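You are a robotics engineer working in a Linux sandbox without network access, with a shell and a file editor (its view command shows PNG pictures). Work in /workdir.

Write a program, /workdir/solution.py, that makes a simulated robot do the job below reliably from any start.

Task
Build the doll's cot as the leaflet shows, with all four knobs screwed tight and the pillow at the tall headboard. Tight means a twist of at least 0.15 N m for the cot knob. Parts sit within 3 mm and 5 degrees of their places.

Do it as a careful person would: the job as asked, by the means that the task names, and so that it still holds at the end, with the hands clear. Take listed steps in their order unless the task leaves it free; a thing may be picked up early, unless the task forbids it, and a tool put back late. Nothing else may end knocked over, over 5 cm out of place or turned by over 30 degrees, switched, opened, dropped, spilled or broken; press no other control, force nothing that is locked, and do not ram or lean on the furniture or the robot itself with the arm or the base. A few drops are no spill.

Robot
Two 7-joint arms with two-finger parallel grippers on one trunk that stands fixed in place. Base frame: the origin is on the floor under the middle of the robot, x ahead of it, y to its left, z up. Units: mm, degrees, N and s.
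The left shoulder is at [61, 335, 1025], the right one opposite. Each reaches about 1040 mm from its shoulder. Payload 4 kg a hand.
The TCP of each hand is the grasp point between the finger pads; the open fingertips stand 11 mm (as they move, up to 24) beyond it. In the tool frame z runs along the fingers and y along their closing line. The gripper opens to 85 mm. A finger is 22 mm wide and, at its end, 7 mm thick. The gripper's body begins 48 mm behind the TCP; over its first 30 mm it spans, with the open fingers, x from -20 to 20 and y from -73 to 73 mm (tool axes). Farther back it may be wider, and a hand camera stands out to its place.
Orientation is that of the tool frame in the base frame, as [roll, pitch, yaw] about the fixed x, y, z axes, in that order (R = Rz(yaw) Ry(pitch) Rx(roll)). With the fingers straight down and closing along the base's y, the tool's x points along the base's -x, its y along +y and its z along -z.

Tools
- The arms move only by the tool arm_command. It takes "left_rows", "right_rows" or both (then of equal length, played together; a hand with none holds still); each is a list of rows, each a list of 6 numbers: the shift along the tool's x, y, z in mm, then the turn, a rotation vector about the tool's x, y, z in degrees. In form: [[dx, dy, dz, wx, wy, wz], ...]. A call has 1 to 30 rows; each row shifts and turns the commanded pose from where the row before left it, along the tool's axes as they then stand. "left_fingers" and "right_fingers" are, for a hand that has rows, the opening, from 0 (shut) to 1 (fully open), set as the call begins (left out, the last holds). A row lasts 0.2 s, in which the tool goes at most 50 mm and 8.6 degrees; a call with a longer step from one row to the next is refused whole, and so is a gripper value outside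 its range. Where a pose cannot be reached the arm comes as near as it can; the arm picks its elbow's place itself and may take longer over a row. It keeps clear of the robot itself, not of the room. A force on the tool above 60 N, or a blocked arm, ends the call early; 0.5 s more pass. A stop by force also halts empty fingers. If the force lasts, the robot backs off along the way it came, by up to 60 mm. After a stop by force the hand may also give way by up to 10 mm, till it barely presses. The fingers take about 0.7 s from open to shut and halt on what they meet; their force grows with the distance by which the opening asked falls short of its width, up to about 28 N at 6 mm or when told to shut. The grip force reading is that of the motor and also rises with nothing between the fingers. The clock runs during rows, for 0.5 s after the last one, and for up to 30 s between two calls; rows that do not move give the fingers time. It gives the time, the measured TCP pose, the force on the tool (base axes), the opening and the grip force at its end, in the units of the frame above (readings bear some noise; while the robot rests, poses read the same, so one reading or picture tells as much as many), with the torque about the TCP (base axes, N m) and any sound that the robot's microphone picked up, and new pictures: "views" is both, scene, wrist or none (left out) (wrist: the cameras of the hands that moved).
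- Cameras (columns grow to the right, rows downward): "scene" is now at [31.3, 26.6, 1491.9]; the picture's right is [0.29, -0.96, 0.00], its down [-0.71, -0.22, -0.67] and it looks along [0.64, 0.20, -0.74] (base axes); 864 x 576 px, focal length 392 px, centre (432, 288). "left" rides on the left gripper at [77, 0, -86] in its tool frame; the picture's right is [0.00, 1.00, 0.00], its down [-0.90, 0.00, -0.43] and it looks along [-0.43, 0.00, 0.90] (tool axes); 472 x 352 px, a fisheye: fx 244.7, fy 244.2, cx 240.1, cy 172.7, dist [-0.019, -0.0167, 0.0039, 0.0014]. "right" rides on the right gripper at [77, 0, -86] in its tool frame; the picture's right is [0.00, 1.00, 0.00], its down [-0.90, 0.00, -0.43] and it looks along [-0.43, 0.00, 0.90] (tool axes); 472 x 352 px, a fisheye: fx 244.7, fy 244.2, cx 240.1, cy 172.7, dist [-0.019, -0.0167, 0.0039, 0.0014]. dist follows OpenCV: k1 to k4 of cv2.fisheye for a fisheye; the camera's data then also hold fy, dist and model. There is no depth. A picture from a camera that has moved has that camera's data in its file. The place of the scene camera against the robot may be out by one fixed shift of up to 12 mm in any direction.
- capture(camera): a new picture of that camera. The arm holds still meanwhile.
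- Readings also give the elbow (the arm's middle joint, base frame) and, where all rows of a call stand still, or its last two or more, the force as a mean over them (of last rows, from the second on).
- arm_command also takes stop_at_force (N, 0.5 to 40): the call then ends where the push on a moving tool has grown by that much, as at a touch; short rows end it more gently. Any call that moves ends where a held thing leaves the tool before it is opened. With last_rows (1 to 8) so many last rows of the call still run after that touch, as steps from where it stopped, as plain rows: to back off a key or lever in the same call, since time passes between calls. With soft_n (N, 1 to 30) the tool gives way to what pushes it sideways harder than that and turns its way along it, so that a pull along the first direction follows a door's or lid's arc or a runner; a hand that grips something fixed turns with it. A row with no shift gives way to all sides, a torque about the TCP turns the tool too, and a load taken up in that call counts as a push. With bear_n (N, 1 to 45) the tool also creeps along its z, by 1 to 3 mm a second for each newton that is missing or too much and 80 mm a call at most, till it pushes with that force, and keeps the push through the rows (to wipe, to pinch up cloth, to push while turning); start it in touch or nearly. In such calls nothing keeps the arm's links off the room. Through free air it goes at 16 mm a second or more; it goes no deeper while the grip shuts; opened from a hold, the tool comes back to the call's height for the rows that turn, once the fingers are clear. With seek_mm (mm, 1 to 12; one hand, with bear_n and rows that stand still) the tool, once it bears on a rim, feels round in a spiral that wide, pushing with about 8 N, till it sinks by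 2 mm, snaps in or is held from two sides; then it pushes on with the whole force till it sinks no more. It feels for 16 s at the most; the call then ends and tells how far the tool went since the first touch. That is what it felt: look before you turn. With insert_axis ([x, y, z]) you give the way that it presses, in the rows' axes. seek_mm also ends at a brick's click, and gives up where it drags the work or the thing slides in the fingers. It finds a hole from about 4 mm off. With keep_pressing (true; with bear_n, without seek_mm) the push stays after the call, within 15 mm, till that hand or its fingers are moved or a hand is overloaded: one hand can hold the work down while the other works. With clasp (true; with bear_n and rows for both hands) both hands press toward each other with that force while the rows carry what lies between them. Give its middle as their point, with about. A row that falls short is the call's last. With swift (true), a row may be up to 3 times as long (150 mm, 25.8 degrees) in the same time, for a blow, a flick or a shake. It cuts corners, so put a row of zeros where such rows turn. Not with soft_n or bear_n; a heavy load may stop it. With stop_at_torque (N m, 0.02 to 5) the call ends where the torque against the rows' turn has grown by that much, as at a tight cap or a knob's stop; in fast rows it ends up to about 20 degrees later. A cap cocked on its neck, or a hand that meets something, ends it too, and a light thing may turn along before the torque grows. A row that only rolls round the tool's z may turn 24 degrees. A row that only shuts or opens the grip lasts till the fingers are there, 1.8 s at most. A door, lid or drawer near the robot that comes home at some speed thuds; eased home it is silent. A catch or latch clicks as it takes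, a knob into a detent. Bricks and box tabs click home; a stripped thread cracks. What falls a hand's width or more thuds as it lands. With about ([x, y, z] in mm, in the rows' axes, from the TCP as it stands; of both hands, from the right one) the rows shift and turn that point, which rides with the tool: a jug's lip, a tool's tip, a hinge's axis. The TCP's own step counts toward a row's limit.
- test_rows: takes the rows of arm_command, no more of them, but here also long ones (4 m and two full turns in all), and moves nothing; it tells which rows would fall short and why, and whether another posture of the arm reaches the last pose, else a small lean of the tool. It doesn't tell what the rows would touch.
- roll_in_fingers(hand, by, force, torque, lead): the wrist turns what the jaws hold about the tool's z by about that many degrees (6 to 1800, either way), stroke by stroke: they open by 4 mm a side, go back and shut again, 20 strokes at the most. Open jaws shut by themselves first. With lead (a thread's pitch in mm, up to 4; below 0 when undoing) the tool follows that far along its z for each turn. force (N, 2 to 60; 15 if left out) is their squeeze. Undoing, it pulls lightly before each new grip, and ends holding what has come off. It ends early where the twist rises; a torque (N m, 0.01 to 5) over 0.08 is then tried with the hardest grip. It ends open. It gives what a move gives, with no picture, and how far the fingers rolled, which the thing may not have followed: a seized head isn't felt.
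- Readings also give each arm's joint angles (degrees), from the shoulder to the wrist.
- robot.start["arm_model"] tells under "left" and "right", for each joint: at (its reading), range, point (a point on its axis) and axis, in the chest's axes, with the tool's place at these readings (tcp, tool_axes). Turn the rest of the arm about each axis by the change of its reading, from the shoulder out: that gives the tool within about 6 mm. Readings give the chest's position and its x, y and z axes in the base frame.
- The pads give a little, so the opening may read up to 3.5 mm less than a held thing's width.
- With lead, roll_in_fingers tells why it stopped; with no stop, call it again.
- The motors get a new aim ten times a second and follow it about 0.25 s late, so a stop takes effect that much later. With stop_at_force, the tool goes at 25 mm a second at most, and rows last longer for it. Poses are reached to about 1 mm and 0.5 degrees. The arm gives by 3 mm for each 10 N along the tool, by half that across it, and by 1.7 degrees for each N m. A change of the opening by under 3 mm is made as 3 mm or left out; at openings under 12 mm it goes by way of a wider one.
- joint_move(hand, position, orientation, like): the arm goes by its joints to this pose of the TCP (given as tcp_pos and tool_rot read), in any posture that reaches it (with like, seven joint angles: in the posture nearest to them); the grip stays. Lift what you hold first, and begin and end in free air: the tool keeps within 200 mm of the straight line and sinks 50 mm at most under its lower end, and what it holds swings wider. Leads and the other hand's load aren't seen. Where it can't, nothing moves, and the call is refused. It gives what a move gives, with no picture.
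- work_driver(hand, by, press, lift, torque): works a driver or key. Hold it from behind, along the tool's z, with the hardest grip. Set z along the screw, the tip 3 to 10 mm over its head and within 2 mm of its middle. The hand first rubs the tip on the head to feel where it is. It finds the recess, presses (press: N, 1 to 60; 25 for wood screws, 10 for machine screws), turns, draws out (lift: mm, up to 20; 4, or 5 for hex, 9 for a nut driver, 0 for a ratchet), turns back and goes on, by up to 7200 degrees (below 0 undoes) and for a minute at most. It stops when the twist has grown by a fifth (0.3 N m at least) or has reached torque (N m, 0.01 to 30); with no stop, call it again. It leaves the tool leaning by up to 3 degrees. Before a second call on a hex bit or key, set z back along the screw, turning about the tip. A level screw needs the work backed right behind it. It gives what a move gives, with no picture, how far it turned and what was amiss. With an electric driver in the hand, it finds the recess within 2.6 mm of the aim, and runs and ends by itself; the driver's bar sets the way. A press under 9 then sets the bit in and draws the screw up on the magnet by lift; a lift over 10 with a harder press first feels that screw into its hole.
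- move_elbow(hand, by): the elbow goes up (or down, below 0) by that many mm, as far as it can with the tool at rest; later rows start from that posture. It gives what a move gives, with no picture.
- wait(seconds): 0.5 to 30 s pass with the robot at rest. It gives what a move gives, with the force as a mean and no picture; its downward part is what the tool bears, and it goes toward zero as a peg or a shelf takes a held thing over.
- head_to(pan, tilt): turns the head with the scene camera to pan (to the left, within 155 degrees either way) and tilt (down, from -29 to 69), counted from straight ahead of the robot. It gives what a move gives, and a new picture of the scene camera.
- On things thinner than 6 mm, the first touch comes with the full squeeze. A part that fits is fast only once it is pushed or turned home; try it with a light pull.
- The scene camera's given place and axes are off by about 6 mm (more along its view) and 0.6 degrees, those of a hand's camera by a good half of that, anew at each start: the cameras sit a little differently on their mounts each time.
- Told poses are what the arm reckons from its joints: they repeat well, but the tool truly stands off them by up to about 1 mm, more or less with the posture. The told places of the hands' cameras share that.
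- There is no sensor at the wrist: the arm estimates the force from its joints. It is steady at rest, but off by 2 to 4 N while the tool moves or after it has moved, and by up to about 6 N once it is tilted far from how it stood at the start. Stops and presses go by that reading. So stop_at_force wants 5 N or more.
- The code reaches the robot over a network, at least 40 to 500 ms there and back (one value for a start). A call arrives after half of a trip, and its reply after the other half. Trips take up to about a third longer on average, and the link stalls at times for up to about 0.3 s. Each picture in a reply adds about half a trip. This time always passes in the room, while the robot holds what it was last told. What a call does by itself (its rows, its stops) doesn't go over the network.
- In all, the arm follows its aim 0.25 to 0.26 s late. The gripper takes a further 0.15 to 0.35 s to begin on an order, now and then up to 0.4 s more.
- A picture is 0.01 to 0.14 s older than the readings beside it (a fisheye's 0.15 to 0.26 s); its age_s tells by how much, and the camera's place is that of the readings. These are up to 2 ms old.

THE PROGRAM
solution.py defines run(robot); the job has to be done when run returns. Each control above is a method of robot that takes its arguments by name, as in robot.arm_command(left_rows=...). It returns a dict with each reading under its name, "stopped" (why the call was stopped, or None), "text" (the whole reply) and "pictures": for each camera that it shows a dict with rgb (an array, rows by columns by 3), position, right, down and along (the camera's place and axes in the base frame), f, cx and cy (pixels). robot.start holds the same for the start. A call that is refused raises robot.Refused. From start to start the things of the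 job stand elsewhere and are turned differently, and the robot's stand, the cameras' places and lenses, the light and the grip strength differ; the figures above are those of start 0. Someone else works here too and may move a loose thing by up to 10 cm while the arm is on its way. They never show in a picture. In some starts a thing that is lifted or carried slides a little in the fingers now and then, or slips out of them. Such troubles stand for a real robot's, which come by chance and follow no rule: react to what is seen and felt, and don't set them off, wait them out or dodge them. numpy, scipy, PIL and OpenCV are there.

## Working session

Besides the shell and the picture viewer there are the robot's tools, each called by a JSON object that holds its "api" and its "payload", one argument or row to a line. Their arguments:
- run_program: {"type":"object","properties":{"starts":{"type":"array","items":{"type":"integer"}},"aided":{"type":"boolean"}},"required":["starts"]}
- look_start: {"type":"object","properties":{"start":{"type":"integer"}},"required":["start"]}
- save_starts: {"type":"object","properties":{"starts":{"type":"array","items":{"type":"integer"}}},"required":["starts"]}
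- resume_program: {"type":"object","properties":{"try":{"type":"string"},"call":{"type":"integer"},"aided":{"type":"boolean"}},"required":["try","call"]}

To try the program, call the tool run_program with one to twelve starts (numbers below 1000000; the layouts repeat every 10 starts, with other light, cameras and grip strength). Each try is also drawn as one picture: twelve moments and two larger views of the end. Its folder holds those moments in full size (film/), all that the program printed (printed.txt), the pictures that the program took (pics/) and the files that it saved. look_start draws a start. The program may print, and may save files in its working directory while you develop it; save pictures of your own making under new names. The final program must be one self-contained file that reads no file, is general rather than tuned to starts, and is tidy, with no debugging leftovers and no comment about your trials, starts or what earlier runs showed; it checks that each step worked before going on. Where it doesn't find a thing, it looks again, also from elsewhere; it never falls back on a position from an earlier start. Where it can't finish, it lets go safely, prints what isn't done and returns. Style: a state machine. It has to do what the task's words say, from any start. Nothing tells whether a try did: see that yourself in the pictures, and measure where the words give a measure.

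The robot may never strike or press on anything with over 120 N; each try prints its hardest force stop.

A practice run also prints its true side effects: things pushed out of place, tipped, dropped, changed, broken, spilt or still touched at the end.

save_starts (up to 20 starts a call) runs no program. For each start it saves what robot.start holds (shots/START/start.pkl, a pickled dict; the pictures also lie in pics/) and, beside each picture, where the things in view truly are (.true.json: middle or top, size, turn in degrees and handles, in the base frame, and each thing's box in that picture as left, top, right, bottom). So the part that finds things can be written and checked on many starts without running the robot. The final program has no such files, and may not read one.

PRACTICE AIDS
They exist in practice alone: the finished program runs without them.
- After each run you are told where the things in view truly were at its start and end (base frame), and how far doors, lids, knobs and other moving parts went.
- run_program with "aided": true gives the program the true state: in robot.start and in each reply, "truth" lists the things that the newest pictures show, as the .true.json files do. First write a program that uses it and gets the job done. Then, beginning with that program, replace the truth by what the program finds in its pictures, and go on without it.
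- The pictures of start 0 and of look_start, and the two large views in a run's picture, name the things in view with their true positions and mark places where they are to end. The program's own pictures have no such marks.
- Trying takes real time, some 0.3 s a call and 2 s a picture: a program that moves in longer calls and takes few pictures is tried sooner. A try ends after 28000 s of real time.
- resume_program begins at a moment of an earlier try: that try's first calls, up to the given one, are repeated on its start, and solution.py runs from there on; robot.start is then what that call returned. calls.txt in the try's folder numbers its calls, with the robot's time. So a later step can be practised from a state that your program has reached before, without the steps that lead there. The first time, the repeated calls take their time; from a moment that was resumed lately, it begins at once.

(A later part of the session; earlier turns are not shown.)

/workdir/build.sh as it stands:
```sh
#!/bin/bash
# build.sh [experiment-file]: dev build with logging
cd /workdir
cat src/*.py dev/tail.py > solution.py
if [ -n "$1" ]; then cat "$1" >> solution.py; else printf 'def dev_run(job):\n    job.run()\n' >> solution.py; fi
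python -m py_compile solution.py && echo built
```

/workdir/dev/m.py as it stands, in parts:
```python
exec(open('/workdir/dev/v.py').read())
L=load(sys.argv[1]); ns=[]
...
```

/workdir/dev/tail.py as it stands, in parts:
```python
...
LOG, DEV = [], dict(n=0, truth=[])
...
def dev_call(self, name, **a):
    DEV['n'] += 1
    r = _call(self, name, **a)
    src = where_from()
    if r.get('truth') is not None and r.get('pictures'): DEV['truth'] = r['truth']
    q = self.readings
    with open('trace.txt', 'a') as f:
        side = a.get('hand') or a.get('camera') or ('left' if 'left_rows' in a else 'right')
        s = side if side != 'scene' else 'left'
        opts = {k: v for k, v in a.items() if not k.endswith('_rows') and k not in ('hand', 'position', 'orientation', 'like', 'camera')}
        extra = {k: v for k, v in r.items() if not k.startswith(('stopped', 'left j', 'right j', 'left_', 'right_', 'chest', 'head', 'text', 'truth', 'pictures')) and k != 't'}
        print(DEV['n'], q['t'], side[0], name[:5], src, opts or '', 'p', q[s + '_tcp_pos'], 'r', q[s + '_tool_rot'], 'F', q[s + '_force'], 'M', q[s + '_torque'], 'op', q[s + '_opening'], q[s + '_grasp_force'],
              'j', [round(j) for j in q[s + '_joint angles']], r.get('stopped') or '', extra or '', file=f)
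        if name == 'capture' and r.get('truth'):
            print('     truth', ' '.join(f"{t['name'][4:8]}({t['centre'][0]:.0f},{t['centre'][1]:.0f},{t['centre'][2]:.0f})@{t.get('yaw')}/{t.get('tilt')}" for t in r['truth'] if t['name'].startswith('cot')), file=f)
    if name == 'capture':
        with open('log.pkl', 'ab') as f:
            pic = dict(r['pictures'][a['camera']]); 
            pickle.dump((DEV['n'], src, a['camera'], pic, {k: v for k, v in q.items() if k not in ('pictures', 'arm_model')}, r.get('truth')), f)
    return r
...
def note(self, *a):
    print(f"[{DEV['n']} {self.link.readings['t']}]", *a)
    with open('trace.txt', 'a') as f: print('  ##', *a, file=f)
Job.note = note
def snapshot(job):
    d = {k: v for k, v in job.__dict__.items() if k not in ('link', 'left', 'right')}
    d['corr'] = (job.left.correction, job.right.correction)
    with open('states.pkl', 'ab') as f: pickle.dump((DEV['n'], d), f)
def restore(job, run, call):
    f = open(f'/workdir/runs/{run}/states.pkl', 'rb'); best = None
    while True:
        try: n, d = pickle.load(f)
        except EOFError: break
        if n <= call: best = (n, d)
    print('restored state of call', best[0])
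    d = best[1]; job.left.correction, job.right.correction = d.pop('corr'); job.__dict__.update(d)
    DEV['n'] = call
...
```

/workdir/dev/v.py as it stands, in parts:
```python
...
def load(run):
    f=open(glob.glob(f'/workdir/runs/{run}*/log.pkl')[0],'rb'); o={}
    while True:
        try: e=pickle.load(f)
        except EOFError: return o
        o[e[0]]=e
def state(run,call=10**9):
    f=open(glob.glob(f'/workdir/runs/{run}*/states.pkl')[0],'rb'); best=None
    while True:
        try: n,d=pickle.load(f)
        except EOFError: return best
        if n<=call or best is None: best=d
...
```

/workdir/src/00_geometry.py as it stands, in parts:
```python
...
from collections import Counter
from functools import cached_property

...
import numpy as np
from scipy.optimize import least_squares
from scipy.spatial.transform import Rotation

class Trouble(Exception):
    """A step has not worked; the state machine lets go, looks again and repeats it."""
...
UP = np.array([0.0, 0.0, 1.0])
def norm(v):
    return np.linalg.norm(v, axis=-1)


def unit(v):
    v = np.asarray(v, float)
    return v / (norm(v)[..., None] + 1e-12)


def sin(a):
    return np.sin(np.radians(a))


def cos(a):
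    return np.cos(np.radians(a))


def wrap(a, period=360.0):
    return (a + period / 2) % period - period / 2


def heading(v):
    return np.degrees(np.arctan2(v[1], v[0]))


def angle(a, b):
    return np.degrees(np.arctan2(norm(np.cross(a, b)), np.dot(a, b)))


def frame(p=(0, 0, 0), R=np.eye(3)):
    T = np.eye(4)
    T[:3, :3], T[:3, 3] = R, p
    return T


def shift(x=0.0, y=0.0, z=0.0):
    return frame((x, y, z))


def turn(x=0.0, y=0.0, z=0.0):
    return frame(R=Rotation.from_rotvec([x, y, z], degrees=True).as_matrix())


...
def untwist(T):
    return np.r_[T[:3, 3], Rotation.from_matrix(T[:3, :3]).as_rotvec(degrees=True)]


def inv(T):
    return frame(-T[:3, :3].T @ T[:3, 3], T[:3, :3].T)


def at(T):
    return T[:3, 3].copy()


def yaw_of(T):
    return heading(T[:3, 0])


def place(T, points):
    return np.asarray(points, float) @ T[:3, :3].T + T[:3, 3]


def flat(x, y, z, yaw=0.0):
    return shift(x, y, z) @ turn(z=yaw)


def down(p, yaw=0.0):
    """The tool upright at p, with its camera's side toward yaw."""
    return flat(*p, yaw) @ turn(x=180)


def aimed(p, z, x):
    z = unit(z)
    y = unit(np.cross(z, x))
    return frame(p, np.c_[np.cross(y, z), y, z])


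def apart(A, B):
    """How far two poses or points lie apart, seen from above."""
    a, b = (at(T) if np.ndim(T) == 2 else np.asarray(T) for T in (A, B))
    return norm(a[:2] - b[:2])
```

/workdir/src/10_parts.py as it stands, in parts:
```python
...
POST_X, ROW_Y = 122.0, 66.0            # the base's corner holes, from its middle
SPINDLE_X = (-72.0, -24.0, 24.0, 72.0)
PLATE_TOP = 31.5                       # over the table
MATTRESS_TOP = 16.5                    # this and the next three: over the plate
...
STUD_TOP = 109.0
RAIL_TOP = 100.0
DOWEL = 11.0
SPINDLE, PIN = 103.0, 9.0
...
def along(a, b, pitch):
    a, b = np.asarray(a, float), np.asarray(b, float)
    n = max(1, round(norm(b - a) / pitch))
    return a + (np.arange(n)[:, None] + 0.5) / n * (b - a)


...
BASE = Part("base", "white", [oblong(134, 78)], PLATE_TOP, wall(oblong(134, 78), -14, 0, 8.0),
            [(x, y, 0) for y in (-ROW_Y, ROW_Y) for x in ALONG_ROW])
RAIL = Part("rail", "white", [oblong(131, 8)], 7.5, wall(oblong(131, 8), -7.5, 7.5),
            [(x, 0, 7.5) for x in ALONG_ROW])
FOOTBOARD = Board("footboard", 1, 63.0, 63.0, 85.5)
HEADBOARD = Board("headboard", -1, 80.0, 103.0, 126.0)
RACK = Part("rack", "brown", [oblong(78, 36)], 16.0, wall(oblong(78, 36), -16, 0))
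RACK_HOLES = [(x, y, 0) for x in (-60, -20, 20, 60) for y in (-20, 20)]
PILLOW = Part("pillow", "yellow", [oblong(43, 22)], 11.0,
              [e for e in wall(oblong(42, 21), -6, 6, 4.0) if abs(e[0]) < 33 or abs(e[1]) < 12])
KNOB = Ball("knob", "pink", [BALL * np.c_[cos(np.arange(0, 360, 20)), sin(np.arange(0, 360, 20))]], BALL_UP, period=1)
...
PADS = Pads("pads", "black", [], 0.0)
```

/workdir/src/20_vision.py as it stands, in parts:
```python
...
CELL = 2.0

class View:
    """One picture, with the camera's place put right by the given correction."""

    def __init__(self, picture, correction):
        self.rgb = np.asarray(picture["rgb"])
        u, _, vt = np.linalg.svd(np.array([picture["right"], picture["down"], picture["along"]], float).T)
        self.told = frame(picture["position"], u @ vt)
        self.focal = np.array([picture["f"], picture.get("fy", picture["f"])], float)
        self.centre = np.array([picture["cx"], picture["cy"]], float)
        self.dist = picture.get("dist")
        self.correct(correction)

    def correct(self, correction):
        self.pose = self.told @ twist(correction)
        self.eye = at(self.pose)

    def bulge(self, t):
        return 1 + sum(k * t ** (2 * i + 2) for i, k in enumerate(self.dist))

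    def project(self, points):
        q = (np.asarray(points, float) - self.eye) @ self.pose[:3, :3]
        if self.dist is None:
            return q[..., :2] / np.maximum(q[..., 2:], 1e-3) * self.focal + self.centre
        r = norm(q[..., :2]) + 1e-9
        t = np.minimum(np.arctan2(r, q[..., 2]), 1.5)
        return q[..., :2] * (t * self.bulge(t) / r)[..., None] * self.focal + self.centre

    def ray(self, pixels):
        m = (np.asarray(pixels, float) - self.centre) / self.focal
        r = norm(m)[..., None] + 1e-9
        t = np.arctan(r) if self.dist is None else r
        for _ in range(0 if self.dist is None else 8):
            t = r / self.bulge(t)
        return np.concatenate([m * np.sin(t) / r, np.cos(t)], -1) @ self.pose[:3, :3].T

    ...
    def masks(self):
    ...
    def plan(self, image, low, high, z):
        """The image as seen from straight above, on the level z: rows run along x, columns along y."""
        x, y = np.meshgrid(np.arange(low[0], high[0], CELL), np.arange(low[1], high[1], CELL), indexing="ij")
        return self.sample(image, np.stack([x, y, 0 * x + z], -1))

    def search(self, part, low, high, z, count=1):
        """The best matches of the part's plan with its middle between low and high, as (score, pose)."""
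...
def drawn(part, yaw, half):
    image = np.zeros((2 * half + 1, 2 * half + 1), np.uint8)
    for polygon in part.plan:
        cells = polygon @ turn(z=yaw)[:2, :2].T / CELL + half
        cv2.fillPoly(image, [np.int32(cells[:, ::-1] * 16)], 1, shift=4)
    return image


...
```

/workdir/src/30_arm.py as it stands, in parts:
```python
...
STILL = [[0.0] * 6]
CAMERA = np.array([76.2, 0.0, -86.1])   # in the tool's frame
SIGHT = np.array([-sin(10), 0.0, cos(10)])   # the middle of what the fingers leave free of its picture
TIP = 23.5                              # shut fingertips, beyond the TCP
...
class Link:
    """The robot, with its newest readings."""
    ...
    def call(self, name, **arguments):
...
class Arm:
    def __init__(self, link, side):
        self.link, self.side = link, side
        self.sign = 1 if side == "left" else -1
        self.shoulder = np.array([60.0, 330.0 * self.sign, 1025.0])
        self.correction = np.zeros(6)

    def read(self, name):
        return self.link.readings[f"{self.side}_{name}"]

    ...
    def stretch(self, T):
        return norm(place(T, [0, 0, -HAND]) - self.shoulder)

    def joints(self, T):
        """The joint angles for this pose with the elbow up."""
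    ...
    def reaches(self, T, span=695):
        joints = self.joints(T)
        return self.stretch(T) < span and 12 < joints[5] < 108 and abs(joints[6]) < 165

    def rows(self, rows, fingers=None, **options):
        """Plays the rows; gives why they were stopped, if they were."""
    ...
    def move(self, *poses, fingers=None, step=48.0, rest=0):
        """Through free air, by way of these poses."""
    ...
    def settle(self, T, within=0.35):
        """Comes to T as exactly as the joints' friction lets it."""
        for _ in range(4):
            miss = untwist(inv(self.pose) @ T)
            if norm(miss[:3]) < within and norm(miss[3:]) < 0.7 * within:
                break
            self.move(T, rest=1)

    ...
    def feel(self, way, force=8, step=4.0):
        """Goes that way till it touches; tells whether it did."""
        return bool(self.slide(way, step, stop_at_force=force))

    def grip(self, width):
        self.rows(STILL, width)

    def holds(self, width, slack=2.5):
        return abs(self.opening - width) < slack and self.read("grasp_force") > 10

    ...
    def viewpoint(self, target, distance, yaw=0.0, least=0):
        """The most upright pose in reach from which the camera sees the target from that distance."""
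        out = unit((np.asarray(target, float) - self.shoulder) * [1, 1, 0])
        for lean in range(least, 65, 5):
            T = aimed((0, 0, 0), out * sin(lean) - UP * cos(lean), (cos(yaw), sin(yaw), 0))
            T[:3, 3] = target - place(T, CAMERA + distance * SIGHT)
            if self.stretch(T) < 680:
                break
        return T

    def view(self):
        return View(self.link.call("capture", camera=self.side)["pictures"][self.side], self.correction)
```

```bash
cd /workdir
python - <<'E'
s=open('src/20_vision.py').read()
a=s.index('class View:'); b=s.index('    def bulge')
s=s[:a]+'''class View:
    """One picture and the pose of the camera that took it."""

    def __init__(self, picture, pose):
        self.rgb, self.pose = np.asarray(picture["rgb"]), pose
        self.focal = np.array([picture["f"], picture["fy"]], float)
        self.centre = np.array([picture["cx"], picture["cy"]], float)
        self.dist = picture["dist"]

    @property
    def eye(self):
        return at(self.pose)

    def within(self, T):
        """The same picture, with the camera's pose given in the frame T."""
        other = copy(self)
        other.pose = inv(T) @ self.pose
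        return other

'''+s[b:]
s=s.replace('''        if self.dist is None:
            return q[..., :2] / np.maximum(q[..., 2:], 1e-3) * self.focal + self.centre
''','')
s=s.replace('''        r = norm(m)[..., None] + 1e-9
        t = np.arctan(r) if self.dist is None else r
        for _ in range(0 if self.dist is None else 8):''','''        t = r = norm(m)[..., None] + 1e-9
        for _ in range(8):''')
open('src/20_vision.py','w').write(s)
s=open('src/00_geometry.py').read()
s=s.replace("from functools","from copy import copy\nfrom functools").replace("from scipy.optimize import least_squares\n","")
open('src/00_geometry.py','w').write(s)
s=open('src/30_arm.py').read()
s=s.replace('''CAMERA = np.array([76.2, 0.0, -86.1])   # in the tool's frame
''','''MOUNT = aimed((77, 0, -86), (-0.43, 0, 0.9028), (0, 1, 0))   # the hand's camera, in the tool's frame
''')
s=s.replace("self.correction = np.zeros(6)","self.mount = MOUNT")
s=s.replace("place(T, CAMERA + distance * SIGHT)","place(T, at(MOUNT) + distance * SIGHT)")
a=s.index("    def view(self):")
s=s[:a]+'''    def view(self):
        reply = self.link.call("arm_command", views="wrist", **{f"{self.side}_rows": STILL})
        return View(reply["pictures"][self.side], self.pose @ self.mount)


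def room(T, opening, points):
    """How far the hand at T stays from these points."""
    tip = TIP - 13 * (opening / 85) ** 2.5
    boxes = np.array([[-11, 11, opening / 2 + 11, tip - 38, tip], [-20, 20, opening / 2 + 30, tip - 55, tip - 30],
                      [-20, 20, 73, -90, tip - 55], [-45, 45, 45, -300, -78], [0, 110, 50, -140, -65]])
    x, y, z = place(inv(T), points).T[:, :, None]
    outside = [np.maximum(boxes[:, 0] - x, x - boxes[:, 1]), np.abs(y) - boxes[:, 2],
               np.maximum(boxes[:, 3] - z, z - boxes[:, 4])]
    return norm(np.maximum(np.stack(outside, -1), 0)).min(initial=99.0)
'''
open('src/30_arm.py','w').write(s)
s=open('src/10_parts.py').read()
s+='''

class Collar(Part):
    """The lower collar of an upright spindle; its frame lies in the collar's under side."""

    def outline(self, eye):
        a = heading(eye) + np.arange(-75, 76, 12.5)
        radial, way = np.c_[cos(a), sin(a), 0 * a], np.c_[-sin(a), cos(a), 0 * a]
        p = 5.8 * radial + 0.3 * UP
        out = unit(np.cross(way, eye - p))
        return p, way / 4, out * np.sign((out * radial).sum(1))[:, None]


COLLAR = Collar("spindle", "wood", [], 0.0)
'''
open('src/10_parts.py','w').write(s)

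s=open('dev/tail.py').read()
s=s.replace("if name == 'capture' and r.get('truth'):","if r.get('pictures') and r.get('truth'):")
s=s.replace("""    if name == 'capture':
        with open('log.pkl', 'ab') as f:
            pic = dict(r['pictures'][a['camera']]); 
            pickle.dump((DEV['n'], src, a['camera'], pic,""","""    for cam, pic in (r.get('pictures') or {}).items():
        with open('log.pkl', 'ab') as f:
            pickle.dump((DEV['n'], src, cam, dict(pic),""")
s=s.replace("d['corr'] = (job.left.correction, job.right.correction)","d['arms'] = [{k: v for k, v in a.__dict__.items() if k != 'link'} for a in (job.left, job.right)]")
s=s.replace("pickle.dump((DEV['n'], d), f)","P(f).dump((DEV['n'], d))").replace("n, d = pickle.load(f)","n, d = U(f).load()")
s=s.replace("job.left.correction, job.right.correction = d.pop('corr');","l, r = d.pop('arms'); job.left.__dict__.update(l); job.right.__dict__.update(r);")
s=s.replace("def snapshot(job):","""class P(pickle.Pickler):
    def persistent_id(self, o): return [k for k, v in globals().items() if v is o][0] if isinstance(o, Part) else None
class U(pickle.Unpickler):
    def persistent_load(self, k): return globals()[k]
_step = Job.step
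def dev_step(self):
    snapshot(self); self.note('==', self.state)
    return _step(self)
Job.step = dev_step
_fit = fit
def fit(views, part, pose, *a, **k):
    T, s = _fit(views, part, pose, *a, **k)
    with open('trace.txt', 'a') as f: print(f'     fit {part.name} s={s:.2f} at {at(T)} yaw {yaw_of(T):.2f} d {untwist(inv(pose) @ T)}', file=f)
    return T, s
def snapshot(job):""")
open('dev/tail.py','w').write(s)
s=open('dev/v.py').read()
a=s.index("def state(")
s=s[:a]+'''class U(pickle.Unpickler):
    def persistent_load(self,k): return globals()[k]
def state(run,call=10**9):
    f=open(glob.glob(f'/workdir/runs/{run}*/states.pkl')[0],'rb'); best=None
    while True:
        try: n,d=U(f).load()
        except EOFError: return best
        if n<=call or best is None: best=d
def tool(e,side=None):
    side=side or e[2]
    return frame(e[4][side+'_tcp_pos'],Rotation.from_euler('xyz',e[4][side+'_tool_rot'],degrees=True).as_matrix())
def getview(L,n,st=None):
    e=L[n]
    return View(e[3],tool(e)@(MOUNT if st is None else st['arms'][e[2]=='right']['mount']))
'''
open('dev/v.py','w').write(s)
E
cat > src/40_job.py <<'E'


# ---------------------------------------------------------------- finding and handling things

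BENCH_LOW, BENCH_HIGH = (490, -230), (940, 680)   # where the kit is looked for
WIDTHS = {"rail": 16.0, "knob": 24.0, "pillow": 44.0}


class Bench:
    """The two arms and what is known of the things on the table."""

    def __init__(self, robot):
        self.link = Link(robot)
        self.left, self.right = Arm(self.link, "left"), Arm(self.link, "right")
        self.table = 740.0
        self.loose = {RAIL: [], KNOB: [], PILLOW: [], FOOTBOARD: [], HEADBOARD: []}
        self.rack = self.cot = None
        self.racked = list(RACK_HOLES)
        self.boards, self.spindles, self.rails, self.knobs = [], [], [], []

    def other(self, arm):
        return self.right if arm is self.left else self.left

    def level(self, part):
        return self.table + part.height

    # ------------------------------------------------------------ getting about

    def home(self, arm):
        T = down((440, 470 if arm is self.left else -330, 1080))
        if norm(at(arm.pose) - at(T)) > 10:
            if arm.pose[2, 3] < self.table + 240:
                arm.move(shift(z=self.table + 250 - arm.pose[2, 3]) @ arm.pose)
            arm.swing(T)

    def travel(self, arm, T, hang=0.0, fingers=None):
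        """To T, over the top of all that stands on the table; hang is how far a load reaches below the fingers."""
        def raised(P):
            return shift(z=max(0.0, self.table + 195 + hang - P[2, 3])) @ P

        here = arm.pose
        if apart(here, T) < 12 and norm(untwist(inv(here) @ T)[3:]) < 10:
            arm.move(T, fingers=fingers)
        elif fingers is None or abs(fingers - arm.opening) < 3:
            arm.move(raised(here), raised(T), T)
        else:
            arm.move(raised(here))
            arm.move(raised(T), T, fingers=fingers)

    def obstacles(self, but=None):
        """Points on all that is known to stand on the table."""
        points = [place(self.rack, np.add(self.racked or np.zeros((0, 3)), [0, 0, z])) for z in (30, 60, 94)]
        points.append(place(self.rack, RACK.edges[:, :3]))
        points.append(place(self.cot, np.r_[BASE.edges[:, :3], BASE.edges[:, :3] * [0.8, 0.7, 0] + MATTRESS_TOP * UP]))
        for board in self.boards:
            points.append(place(self.cot @ board.seat, board.edges[:, :3]))
            points.append(place(self.cot @ board.seat, [[x, STUD_TOP + 15, 0] for x in (-ROW_Y, ROW_Y)]))
        points += [place(self.cot, [[x, y, z] for z in (30, 60, RAIL_TOP)]) for x, y in self.spindles]
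        for part, poses in self.loose.items():
            shape = part.edges[:, :3] if len(part.edges) else np.c_[part.plan[0], np.zeros(len(part.plan[0]))]
            points += [place(T, shape) for T in poses if but is None or apart(T, but) > 12]
        return np.vstack(points)

    # ------------------------------------------------------------ looking

    def spot(self, views, part, low=BENCH_LOW, high=BENCH_HIGH, count=1):
        """Up to count poses of this kind of part, the surest first."""
        found = []
        for view in views:
            for score, T in view.search(part, low, high, self.level(part), count + 1):
                if score > 0.45:
                    T, support = fit([view], part, T)
                    if support > 0.45:
                        found.append((score * min(support, 1), T))
        poses = []
        for _, T in sorted(found, key=lambda f: -f[0]):
            if all(np.abs(place(inv(P), at(T))[:2] / np.abs(part.plan[0]).max(0)).max() > 1.4 for P in poses):
                poses.append(T)
        return poses[:count]

    def look(self, arm, target, distance, yaw=0.0, lean=0, fingers=None):
        self.travel(arm, arm.viewpoint(np.r_[target[:2], self.table], distance, yaw, lean), fingers=fingers)
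        return arm.view()

    def find(self, arm, part, near, count=1):
        """Looks for the part round where it was last seen, from one side after another."""
        for yaw, reach in ((0, 130), (-70, 130), (70, 200), (0, 350)):
            view = self.look(arm, at(near), 280 + reach, yaw)
            found = self.spot([view], part, at(near)[:2] - reach, at(near)[:2] + reach, count)
            if found:
                T = min(found, key=lambda T: apart(T, near))
                turns = round((yaw_of(near) - yaw_of(T)) / part.period)
                return T @ turn(z=turns * part.period)
        raise Trouble(f"the {part.name} is not found")

    def free_holes(self):
        taken = self.spindles + [(board.end * POST_X, y) for board in self.boards for y in (-ROW_Y, ROW_Y)]
        return [hole for hole in BASE.holes if tuple(hole[:2]) not in taken]

    def check_cot(self, arm, view):
        """Measures the cot anew; tells whether it still stood where it was thought to."""
        T, support = fit([view], BASE, self.cot, holes=self.free_holes())
        if support < 0.5 or apart(T, self.cot) > 9:
            self.cot = self.find(arm, BASE, self.cot)
            return False
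        moved, self.cot = untwist(inv(self.cot) @ T), T
        return norm(moved[:2]) < 4 and abs(moved[5]) < 1.5

    def hover(self, arm, goal, hang=0.0, fingers=None):
        """Brings the hand to a pose given in the cot's frame, and measures the cot from there."""
        for _ in range(4):
            self.travel(arm, self.cot @ goal, hang, fingers)
            view = arm.view()
            if self.check_cot(arm, view):
                return view
        raise Trouble("the cot does not stay where it was seen")

    def free_spot(self, view, part, wish, margin):
        """The pose nearest to wish where the part would lie on bare table, with that margin round it."""
        half = int((norm(part.plan[0]).max() + margin) / CELL) + 2
        need = cv2.distanceTransform(1 - drawn(part, yaw_of(wish), half), cv2.DIST_L2, 3) * CELL <= margin
        low = at(wish)[:2] - 150 - half * CELL
        bare = view.plan(view.masks["table"] & view.masks["clear"], low, at(wish)[:2] + 150 + half * CELL, self.table)
        cells = np.argwhere(cv2.matchTemplate(1 - bare, np.float32(need), cv2.TM_CCORR) < 4)
        spots = low + CELL * (cells + half)
        for x, y in spots[np.argsort(norm(spots - at(wish)[:2]))][::5]:
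            if self.left.stretch(down((x, y, self.table + 150))) < 690:
                return flat(x, y, self.level(part), yaw_of(wish))
        raise Trouble(f"there is no free place for the {part.name}")

    # ------------------------------------------------------------ taking and putting down

    def best_grasp(self, arm, pose, grasps, opening):
        """Of (cost, tool pose in the part's frame), the one in reach that suits best and has room."""
        points, best = self.obstacles(but=pose), None
        for cost, G in grasps:
            T = pose @ G
            if arm.reaches(T, 705) and arm.reaches(T @ shift(z=-60), 715):
                gap = min(room(T @ shift(z=-back), opening, points) for back in (0, 30))
                cost += 6 * max(0, 12 - gap) + 0.3 * max(0, arm.stretch(T) - 670) + abs(arm.joints(T)[6]) / 30
                if best is None or cost < best[0]:
                    best = cost, G
        return best and best[1]

    def take(self, arm, part, index, grasps, opening, width):
        """Takes a loose part off the table, after a last look from close by; gives its pose in the hand."""
        poses = self.loose[part]
        self.home(self.other(arm))
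        for _ in range(4):
            G = self.best_grasp(arm, poses[index], grasps, opening)
            if G is None:
                raise Trouble(f"the {part.name} is out of the {arm.side} hand's reach")
            self.travel(arm, poses[index] @ G @ shift(z=-55), fingers=opening)
            T, support = fit([arm.view()], part, poses[index])
            if support < 0.55 or apart(T, poses[index]) > 9:
                poses[index] = self.find(arm, part, poses[index])
                continue
            poses[index] = T
            break
        else:
            raise Trouble(f"the {part.name} does not stay where it was seen")
        goal = T @ G
        arm.move(goal @ shift(z=-28))
        arm.settle(goal @ shift(z=-28), 0.6)
        if arm.feel(at(goal) - at(arm.pose), 9) and norm(at(goal) - at(arm.pose)) > 2.5:
            arm.move(goal @ shift(z=-55))
            raise Trouble(f"the fingers met something over the {part.name}")
        arm.settle(goal, 0.7)
        arm.grip(0)
        if not arm.holds(width, 3 + width / 10):
            arm.grip(opening)
            arm.move(goal @ shift(z=-55))
            raise Trouble(f"the {part.name} is not between the fingers")
        poses.pop(index)
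        held = inv(arm.pose) @ T
        held[1, 3] = inv(G)[1, 3]
        arm.move(shift(z=30) @ arm.pose, step=20)
        return held

    def put_down(self, arm, part, held, pose):
        goal = pose @ inv(held)
        self.travel(arm, shift(z=12) @ goal, hang=10)
        arm.feel(at(goal) - at(arm.pose) - 0.5 * UP, 7, 2.0)
        arm.grip(arm.opening + 16)
        arm.move(goal @ shift(z=-50))
        self.loose[part].append(pose)

    def upright_grasps(self, part, height, yaws, leans=(0,)):
        return [(abs(lean), turn(z=yaw) @ shift(z=height - TIP) @ turn(y=180 - lean) @ turn(z=180) @ shift(z=-TIP))
                for yaw in yaws for lean in leans]
E
cat > src/50_states.py <<'E'


# ---------------------------------------------------------------- the job

LEAN = 18.0   # the hand that sets a board leans by this in the board's plane, for reach


def crown_grasp(board, depth):
    """The hand astride the board's crown, in the board's frame."""
    s = board.end
    return aimed((-3 * s, board.top - depth, 0), (s * sin(LEAN), -cos(LEAN), 0), (s, 0, 0))


def leg_grasps():
    """The fingers on either side of a lying board's leg, just short of the panel and of the table."""
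    grasps = []
    for lean in (25, 15, 35, 5, 45):
        corner = 10.2 + max(0.0, 22 * sin(lean) - 10.5) * cos(lean) / sin(lean)
        way = np.array([0, sin(lean), -cos(lean)])
        for x in (-ROW_Y, ROW_Y):
            tip = np.array([x, corner - 11 * cos(lean), -6.5 + 11 * sin(lean)])
            grasps.append((abs(lean - 23), aimed(tip - TIP * way, way, (0, 1, 0))))
    return grasps


def top_grasps(tip, yaws, leans=(0,)):
    """The hand from above with its fingertips at that height in the part's frame."""
    return [(abs(lean), flat(0, 0, tip + 11 * abs(sin(lean)), yaw) @ turn(y=-lean) @ down((0, 0, TIP)))
            for yaw in yaws for lean in leans]


class Job(Bench):
    def __init__(self, robot):
        super().__init__(robot)
        self.state = "survey"

    def step(self):
        self.state = getattr(self, self.state)()

    def run(self):
        while self.state:
            self.step()

    # ------------------------------------------------------------ before the first step

    def survey(self):
        for arm in (self.right, self.left):
            self.home(arm)
        views = [self.look(arm, (730, 200 + 190 * arm.sign), 520, 0, 25, 85) for arm in (self.right, self.left)]
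        base = self.spot(views, BASE)
        if not base:
            raise Trouble("the base is not found")
        self.cot = base[0]
        tools = [view.pose @ inv(arm.mount) for view, arm in zip(views, (self.right, self.left))]
        heights = self.calibrate(self.left, ((300, 0, 10), (270, 80, 0), (270, -80, 0)))
        heights += self.calibrate(self.right, ((300, 0, 0), (300, 60, 0), (300, -50, 0)))
        self.table = np.median(heights) - PLATE_TOP
        self.cot[2, 3] = self.level(BASE)
        if not -110 < wrap(yaw_of(self.cot) - 135) < 90:
            self.cot = self.cot @ turn(z=180)
        if wrap(yaw_of(self.cot) - 135) < -90:
            self.cot = self.cot @ turn(z=180)
        for view, tool, arm in zip(views, tools, (self.right, self.left)):
            view.pose = tool @ arm.mount
        for part, count in ((RAIL, 2), (KNOB, 4), (PILLOW, 1), (FOOTBOARD, 1), (HEADBOARD, 1)):
            self.loose[part] = self.spot(views, part, count=count)
            if len(self.loose[part]) < count:
                raise Trouble(f"a {part.name} is not found")
        rack = self.spot(views, RACK)
        if not rack:
            raise Trouble("the rack is not found")
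        self.rack = rack[0]
        self.note(self.table, {p.name: [(*at(T)[:2].round().tolist(), round(yaw_of(T))) for T in v] for p, v in self.loose.items()}, at(self.rack), at(self.cot), yaw_of(self.cot))
        return "park_rails"

    def calibrate(self, arm, stands):
        """Finds how the camera truly sits: its place by the open pads, its tilt by the level base."""
        self.home(self.other(arm))
        shots = [(self.look(arm, at(self.cot), *stand, fingers=85), arm.pose) for stand in stands]
        for _ in range(3):
            for view, _ in shots:
                view.pose = arm.mount
            pads, support = fit([view for view, _ in shots], PADS, np.eye(4), (0, 1, 2, 5))
            mount, bases = inv(pads) @ arm.mount, []
            for view, tool in shots:
                view.pose = tool @ mount
                T, share = fit([view], BASE, self.cot, range(6), reaches=(12, 6, 3, 2, 2))
                if share > 0.7 and angle(T[:3, 2], UP) < 2.5:
                    bases.append((T, np.degrees(np.cross(T[:3, 2], UP)) @ view.pose[:3, :3]))
            if support < 0.5 or len(bases) < 2:
                raise Trouble(f"the {arm.side} camera could not be set")
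            arm.mount = mount @ turn(*np.mean([tilt for _, tilt in bases], axis=0))
        self.note(arm.side, untwist(inv(MOUNT) @ arm.mount), [T[2, 3].round(1) for T, _ in bases])
        self.cot = flat(*at(bases[-1][0]), yaw_of(bases[-1][0]))
        return [T[2, 3] for T, _ in bases]

    def site(self):
        """Where the cot is built: the left hand reaches all of it upright, and the rack is clear of it."""
        return flat(615, min(265.0, self.rack[1, 3] - 240), self.level(BASE), 90)

    def drag_path(self):
        """Poses of the base on its way to the site: toward the robot first, so that it has room to turn."""
        site, swing = self.site(), wrap(90 - yaw_of(self.cot))
        middle = at(site) + [np.clip(self.cot[0, 3] - site[0, 3], 0, abs(swing)), 0, 0]
        return ([flat(*p, yaw_of(self.cot)) for p in along(at(self.cot), middle, 8)]
                + [flat(*middle, a[0]) for a in along([yaw_of(self.cot)], [yaw_of(self.cot) + swing], 2.5)]
                + [flat(*p, 90) for p in along(middle, at(site), 8)] + [site])

    def in_the_way(self, part, margin):
        shape = np.c_[part.plan[0], np.zeros(len(part.plan[0]))] if part is not RAIL else part.holes
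        path = self.drag_path()
        return [i for i, T in enumerate(self.loose[part])
                if min(norm(np.maximum(np.abs(place(inv(B) @ T, shape)[:, :2]) - [134, 78], 0)).min() for B in path) < margin]

    def park_rails(self):
        """Lays the rails that are where the cot is to be built beyond the rack."""
        blocking = self.in_the_way(RAIL, 50)
        if not blocking:
            return "park_knobs"
        arm = self.left
        self.home(self.right)
        wish = flat(self.rack[0, 3] - 70, self.rack[1, 3] + 235, 0, 90)
        pose = self.free_spot(self.look(arm, at(wish) + [40, 0, 0], 400, 0, 15, 85), RAIL, wish, 24)
        held = self.take(arm, RAIL, blocking[0], top_grasps(-5, (0, 180)), 36, 16)
        self.put_down(arm, RAIL, held, pose @ turn(z=0 if held[0, 0] > 0 else 180))
        return "park_rails"

    def ferry(self, part, index, wish, grasps, opening):
        """Moves a small part to bare table near wish, with whichever hand reaches both places."""
        pose = self.loose[part][index]
        arm = self.right if self.best_grasp(self.right, pose, grasps, opening) is not None else self.left
        self.home(self.other(arm))
        goal = self.free_spot(self.look(arm, at(wish), 360, 0, 15, 85), part, wish, 28)
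        held = self.take(arm, part, index, grasps, opening, WIDTHS[part.name])
        options = [goal @ turn(z=a) for a in np.arange(0, 360, max(part.period, 15))]
        goal = min(options, key=lambda T: abs(arm.joints(T @ inv(held))[6]) / 3 + arm.stretch(T @ inv(held)))
        self.put_down(arm, part, held, goal)

    def park_knobs(self):
        blocking = self.in_the_way(KNOB, 25)
        if not blocking:
            return "footboard"
        self.ferry(KNOB, blocking[0], flat(560, 10, 0), top_grasps(-9, range(0, 360, 15), (0, 10, 20)), 40)
        return "park_knobs"

    # ------------------------------------------------------------ step 2: the boards

    def footboard(self):
        self.held = self.fetch_board(FOOTBOARD, self.right, self.left)
        return "set_footboard"

    def set_footboard(self):
        self.set_board(FOOTBOARD, self.left, self.held)
        return "press_footboard"

    def press_footboard(self):
        self.press_board(FOOTBOARD, self.left)
        return "bring_near"

    def headboard(self):
        self.held = self.fetch_board(HEADBOARD, self.left, self.right)
        return "set_headboard"

    def set_headboard(self):
        self.set_board(HEADBOARD, self.right, self.held)
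        return "press_headboard"

    def press_headboard(self):
        self.press_board(HEADBOARD, self.right)
        return "spindle"

    def fetch_board(self, board, giver, taker):
        """One hand lifts the board by a leg and the other takes it by the crown; gives its pose in that hand."""
        held = self.take(giver, board, 0, leg_grasps(), 34, 16)
        rise = 53 - angle(held[:3, 2], -UP) / 2
        s = taker.sign
        station = aimed((640, -10 - 50 * s, self.table + 130), (0, -s * sin(rise), cos(rise)), (s, 0, 0))
        self.travel(giver, station @ inv(held), hang=30)
        pose, support = fit([giver.view()], board, giver.pose @ held, range(6), reaches=(14, 8, 5, 3, 2, 2))
        if support < 0.4:
            raise Trouble(f"the {board.name} is not seen in the hand")
        G = crown_grasp(board, 22)
        taker.move(pose @ G @ shift(z=-130), pose @ G @ shift(z=-55), fingers=40)
        taker.settle(pose @ G @ shift(z=-55), 0.8)
        if taker.feel(at(pose @ G) - at(taker.pose), 9):
            raise Trouble(f"the {taker.side} hand met the {board.name}")
        taker.grip(0)
        if not taker.holds(8):
            raise Trouble(f"the {taker.side} hand has not got the {board.name}")
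        giver.grip(36)
        back = giver.pose @ shift(z=-60)
        sight = np.array([0, s * cos(68), -sin(68)])
        stand = aimed((0, 0, 0), sight, (0, s, 0)) @ turn(y=6)
        stand[:3, 3] = place(pose, [0, 45, 0]) - 220 * sight - place(stand, at(MOUNT))
        giver.move(back, stand)
        held, support = fit([giver.view().within(taker.pose)], board, inv(G), reaches=(12, 8, 5, 3, 2, 2))
        self.note(board.name, 'in hand', untwist(G @ held), support)
        if support < 0.4:
            raise Trouble(f"the {board.name} is not seen in the hand")
        self.home(giver)
        return held

    def set_board(self, board, arm, held):
        seat = board.seat
        arm.move(shift(z=70) @ arm.pose)
        for _ in range(2):
            view = self.hover(arm, shift(z=DOWEL + 14) @ seat @ inv(held), hang=board.top - 20)
        seen, support = fit([view.within(arm.pose)], board, held, (0, 2), reaches=(5, 3, 2, 2))
        self.note('own view', untwist(inv(held) @ seen), support)
        held = seen
        goal = self.cot @ seat @ inv(held)
        arm.move(shift(z=DOWEL + 3) @ goal)
        arm.settle(shift(z=DOWEL + 3) @ goal)
        for force in (8, 8, 8):
            touched = arm.feel((goal[2, 3] - arm.pose[2, 3] - 3) * UP, force, 1.5)
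            self.note('push', touched, at(arm.pose) - at(goal), arm.read('force'))
            if arm.pose[2, 3] < goal[2, 3] + 1:
                break
        view = arm.view()
        seen, support = fit([view.within(arm.pose)], board, held, (0, 1, 2), reaches=(5, 3, 2, 2))
        self.note('after', untwist(inv(held) @ seen), support, untwist(inv(self.cot @ seat) @ arm.pose @ seen))
        arm.grip(30)
        arm.move(arm.pose @ shift(z=-60))
        self.boards.append(board)

    def press_board(self, board, arm):
        s = board.end
        lean = next((a for a in range(0, 40, 5) if arm.reaches(self.cot @ board.seat @ aimed(
            (0, board.top + 40, 0), (s * sin(a), -cos(a), 0), (0, 0, 1)), 690)), 35)
        way = np.array([s * sin(lean), -cos(lean), 0])
        tips = [board.seat @ aimed([0, board.top + 7 * sin(lean), 0] - TIP * way, way, (0, 0, side)) for side in (1, -1)]
        goal = min(tips, key=lambda T: abs(arm.joints(self.cot @ T)[6]))
        self.hover(arm, shift(z=25) @ goal, fingers=0)
        goal = self.cot @ goal
        arm.move(shift(z=14) @ goal)
        arm.feel(-25 * UP, 8, 3.0)
        self.note('touch', at(arm.pose) - at(goal), arm.read('force'))
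        arm.feel(-22 * UP, 28, 2.0)
        self.note('press', at(arm.pose) - at(goal), arm.read('force'))
        arm.view()
        arm.move(shift(z=40) @ goal)

    def bring_near(self):
        """Slides the base to the site by its footboard."""
        arm, grasp = self.left, FOOTBOARD.seat @ crown_grasp(FOOTBOARD, 32)
        miss = untwist(inv(self.site()) @ self.cot)
        if norm(miss[:2]) < 14 and abs(miss[5]) < 5:
            self.press_board(FOOTBOARD, arm)
            return "headboard"
        self.hover(arm, grasp @ shift(z=-65), fingers=30)
        arm.move(self.cot @ grasp @ shift(z=-60))
        if arm.feel(at(self.cot @ grasp) - at(arm.pose), 9):
            raise Trouble("the hand met the footboard")
        arm.grip(0)
        if not arm.holds(8):
            raise Trouble("the footboard is not between the fingers")
        path = [arm.pose] + [B @ inv(self.cot) @ arm.pose for B in self.drag_path()]
        arm.rows([untwist(inv(a) @ b) for a, b in zip(path, path[1:])])
        self.cot = self.site()
        arm.grip(30)
        arm.move(arm.pose @ shift(z=-70))
        self.cot = self.find(arm, BASE, self.cot)
        return "bring_near"

    # ------------------------------------------------------------ step 3: the spindles

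    def spindle(self):
        arm = self.left
        todo = [(x, y) for y in (-ROW_Y, ROW_Y) for x in SPINDLE_X if (x, y) not in self.spindles]
        if not todo:
            return "rail"
        self.home(self.right)
        grasp = down((0, 0, 82), 0 if self.rack[1, 0] > 0 else 180)
        hole = self.racked[0]
        self.travel(arm, self.rack @ shift(*hole) @ shift(z=45) @ grasp, fingers=26)
        self.rack, support = fit([arm.view()], RACK, self.rack)
        goal = self.rack @ shift(*hole) @ grasp
        arm.settle(shift(z=40) @ goal, 0.6)
        if arm.feel(at(goal) - at(arm.pose), 9):
            raise Trouble("the fingers met a spindle")
        arm.settle(goal, 0.6)
        arm.grip(0)
        if not arm.holds(11.7):
            raise Trouble("no spindle is between the fingers")
        self.racked.pop(0)
        held = inv(arm.pose) @ goal @ inv(grasp)
        held[1, 3] = 0
        held = held @ turn(z=-yaw_of(held))
        arm.move(shift(z=25) @ arm.pose, step=15)
        seat = shift(*todo[0], 0)
        view = self.hover(arm, shift(z=PIN + 16) @ seat @ inv(held), hang=60)
        seen, support = fit([view.within(arm.pose)], COLLAR, held, (0, 1))
        self.note('spindle', untwist(inv(held) @ seen), support)
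        goal = self.cot @ seat @ inv(seen)
        arm.move(shift(z=PIN + 2.5) @ goal)
        arm.settle(shift(z=PIN + 2.5) @ goal)
        touched = arm.feel((goal[2, 3] - arm.pose[2, 3] - 3) * UP, 8, 2.0)
        self.note('push', touched, at(arm.pose) - at(goal), arm.read('force'))
        if arm.pose[2, 3] > goal[2, 3] + 3:
            raise Trouble("the spindle is not in")
        arm.grip(26)
        arm.move(shift(z=50) @ arm.pose)
        self.spindles.append(todo[0])
        return "spindle"

    def rail(self):
        return None
E
python - <<'E'
s=open('/workdir/src/40_job.py').read()
s=s[:s.index("\n    def upright_grasps")]
open('/workdir/src/40_job.py','w').write(s)
E
./build.sh
```

```text
built
```

{"api": "run_program", "payload": {
  "starts": [1],
  "aided": true
}}

```text
start 1: the program ran to its end; ended at 351 s after 172 calls; force stops 0; side effects: none; picture: runs/011_start1/film.png
truly, at the start (base frame, mm): cot base middle [735.0, 249.0, 764.0], turned -91.0 degrees; cot headboard middle [775.0, 521.0, 748.0], turned -176.0 degrees; cot footboard middle [764.0, -11.0, 748.0], turned 153.0 degrees; cot spindle middle [580.0, 565.0, 798.0], turned -90.0 degrees; cot spindle middle [580.0, 525.0, 798.0], turned -90.0 degrees; cot spindle middle [580.0, 485.0, 798.0], turned -90.0 degrees; cot spindle middle [580.0, 445.0, 798.0], turned -90.0 degrees; cot spindle middle [620.0, 565.0, 798.0], turned -90.0 degrees; cot spindle middle [620.0, 525.0, 798.0], turned -90.0 degrees; cot spindle middle [620.0, 485.0, 798.0], turned -90.0 degrees; cot spindle middle [620.0, 445.0, 798.0], turned -90.0 degrees; cot rail middle [575.0, 248.0, 747.0], turned -91.0 degrees; cot rail middle [616.0, 248.0, 747.0], turned -93.0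 degrees; cot pillow middle [601.0, -153.0, 751.0], turned 114.0 degrees; cot knob middle [598.0, -7.0, 754.0], turned -113.0 degrees; cot knob middle [535.0, 69.0, 754.0], turned -106.0 degrees
truly, at the end (base frame, mm): cot base middle [622.0, 264.0, 764.0], turned -88.0 degrees; cot headboard middle [627.0, 142.0, 829.0], turned -88.0 degrees; cot footboard middle [617.0, 386.0, 820.0], turned 92.0 degrees; cot spindle middle [580.0, 565.0, 798.0], turned -90.0 degrees; cot spindle middle [580.0, 525.0, 798.0], turned -90.0 degrees; cot spindle middle [580.0, 485.0, 798.0], turned -90.0 degrees; cot spindle middle [580.0, 445.0, 798.0], turned -90.0 degrees; cot spindle middle [620.0, 565.0, 798.0], turned -90.0 degrees; cot spindle middle [620.0, 525.0, 798.0], turned -90.0 degrees; cot spindle middle [620.0, 485.0, 798.0], turned -90.0 degrees; cot spindle middle [620.0, 445.0, 798.0], turned -90.0 degrees; cot rail middle [535.0, 740.0, 747.0], turned 90.0 degrees; cot rail middle [581.0, 741.0, 747.0], turned 90.0 degrees; cot pillow middle [601.0, -153.0, 751.0], turned 114.0 degrees; cot knob middle [598.0, -7.0, 754.0], turned -113.0 degrees; cot knob middle [535.0, 69.0, 754.0], turned -106.0 degrees
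17)], 'headboard': [(719.0, 519.0, -86)]} [601.01 506.87 757.01] [736.82 247.61 772.51] 88.63732276117956
[21 62.5] == park_rails
[40 102.5] == park_rails
[57 135.2] == park_rails
[57 135.2] == park_knobs
[57 135.2] == footboard
[77 175.7] footboard in hand [ 1.59  0.42  0.    0.    0.   -0.38] 0.9230769230769231
[78 180.1] == set_footboard
[83 189.7] own view [-2.59  0.   -0.05  0.    0.    0.  ] 0.5
[89 198.7] push True [ 0.24 -0.1   5.94] [1.1, 0.4, 1.0]
[90 200.6] push True [ 0.04 -0.1   5.84] [1.7, 0.4, 0.6]
[91 202.5] push True [-0.26  0.1   5.84] [1.3, 0.4, 0.8]
[92 203.4] after [ 3.21 -7.05  0.14  0.    0.    0.  ] 0.56 [ 3.24 -0.72  0.17  0.19  0.28 -0.18]
[94 206.1] == press_footboard
[99 215.3] touch [ 0.36  0.45 -1.33] [2.2, 0.9, 1.2]
[100 219.0] press [ 0.36  0.55 -1.43] [1.4, 0.9, 4.2]
[102 221.0] == bring_near
[113 243.2] == bring_near
[123 261.6] == bring_near
[128 270.6] touch [-0.17  0.53 -0.81] [1.1, 1.3, 2.1]
[129 273.7] press [ 1.03  1.03 -1.11] [2.1, 1.5, 5.6]
[131 275.7] == headboard
[147 307.0] headboard in hand [-0.51 -0.37  0.    0.    0.    0.12] 0.7692307692307693
[148 311.1] == set_headboard
[153 319.3] own view [0.72 0.   0.2  0.   0.   0.  ] 0.5853658536585366
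[159 327.2] push True [ 0.61 -1.09  4.13] [-1.6, 0.4, 1.4]
[160 329.1] push True [ 0.61 -0.99  4.13] [-1.8, 1.0, 1.6]
[161 331.1] push True [ 0.61 -1.19  4.13] [-1.6, 1.3, 1.1]
[162 332.1] after [-2.02 -7.93 -0.25  0.    0.    0.  ] 0.6938775510204082 [-2.56 -3.9  -1.15 -0.1   0.21  0.02]
[164 335.1] == press_headboard
[169 344.2] touch [-0.01  0.49 -1.79] [-2.3, 0.1, 1.9]
[170 347.5] press [-0.31  2.99 -1.99] [-6.7, -2.2, 22.4]
Traceback (most recent call last):
  File "solution.py", line 1155, in run
    dev_run(job)
    ~~~~~~~^^^^^
  File "solution.py", line 1160, in dev_run
    job.run()
    ~~~~~~~^^
  File "solution.py", line 821, in run
    self.step()
    ~~~~~~~~~^^
  File "solution.py", line 1132, in dev_step
    return _step(self)
  File "solution.py", line 817, in step
    self.state = getattr(self, self.state)()
                 ~~~~~~~~~~~~~~~~~~~~~~~~~^^
  File "solution.py", line 948, in press_headboard
    self.press_board(HEADBOARD, self.right)
    ~~~~~~~~~~~~~~~~^^^^^^^^^^^^^^^^^^^^^^^
  File "solution.py", line 1020, in press_board
    arm.move(shift(z=40) @ goal)
    ~~~~~~~~^^^^^^^^^^^^^^^^^^^^
  File "solution.py", line 540, in move
    raise Trouble(f"the {self.side} hand did not get there")
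<run_path>.Trouble: the right hand did not get there
```

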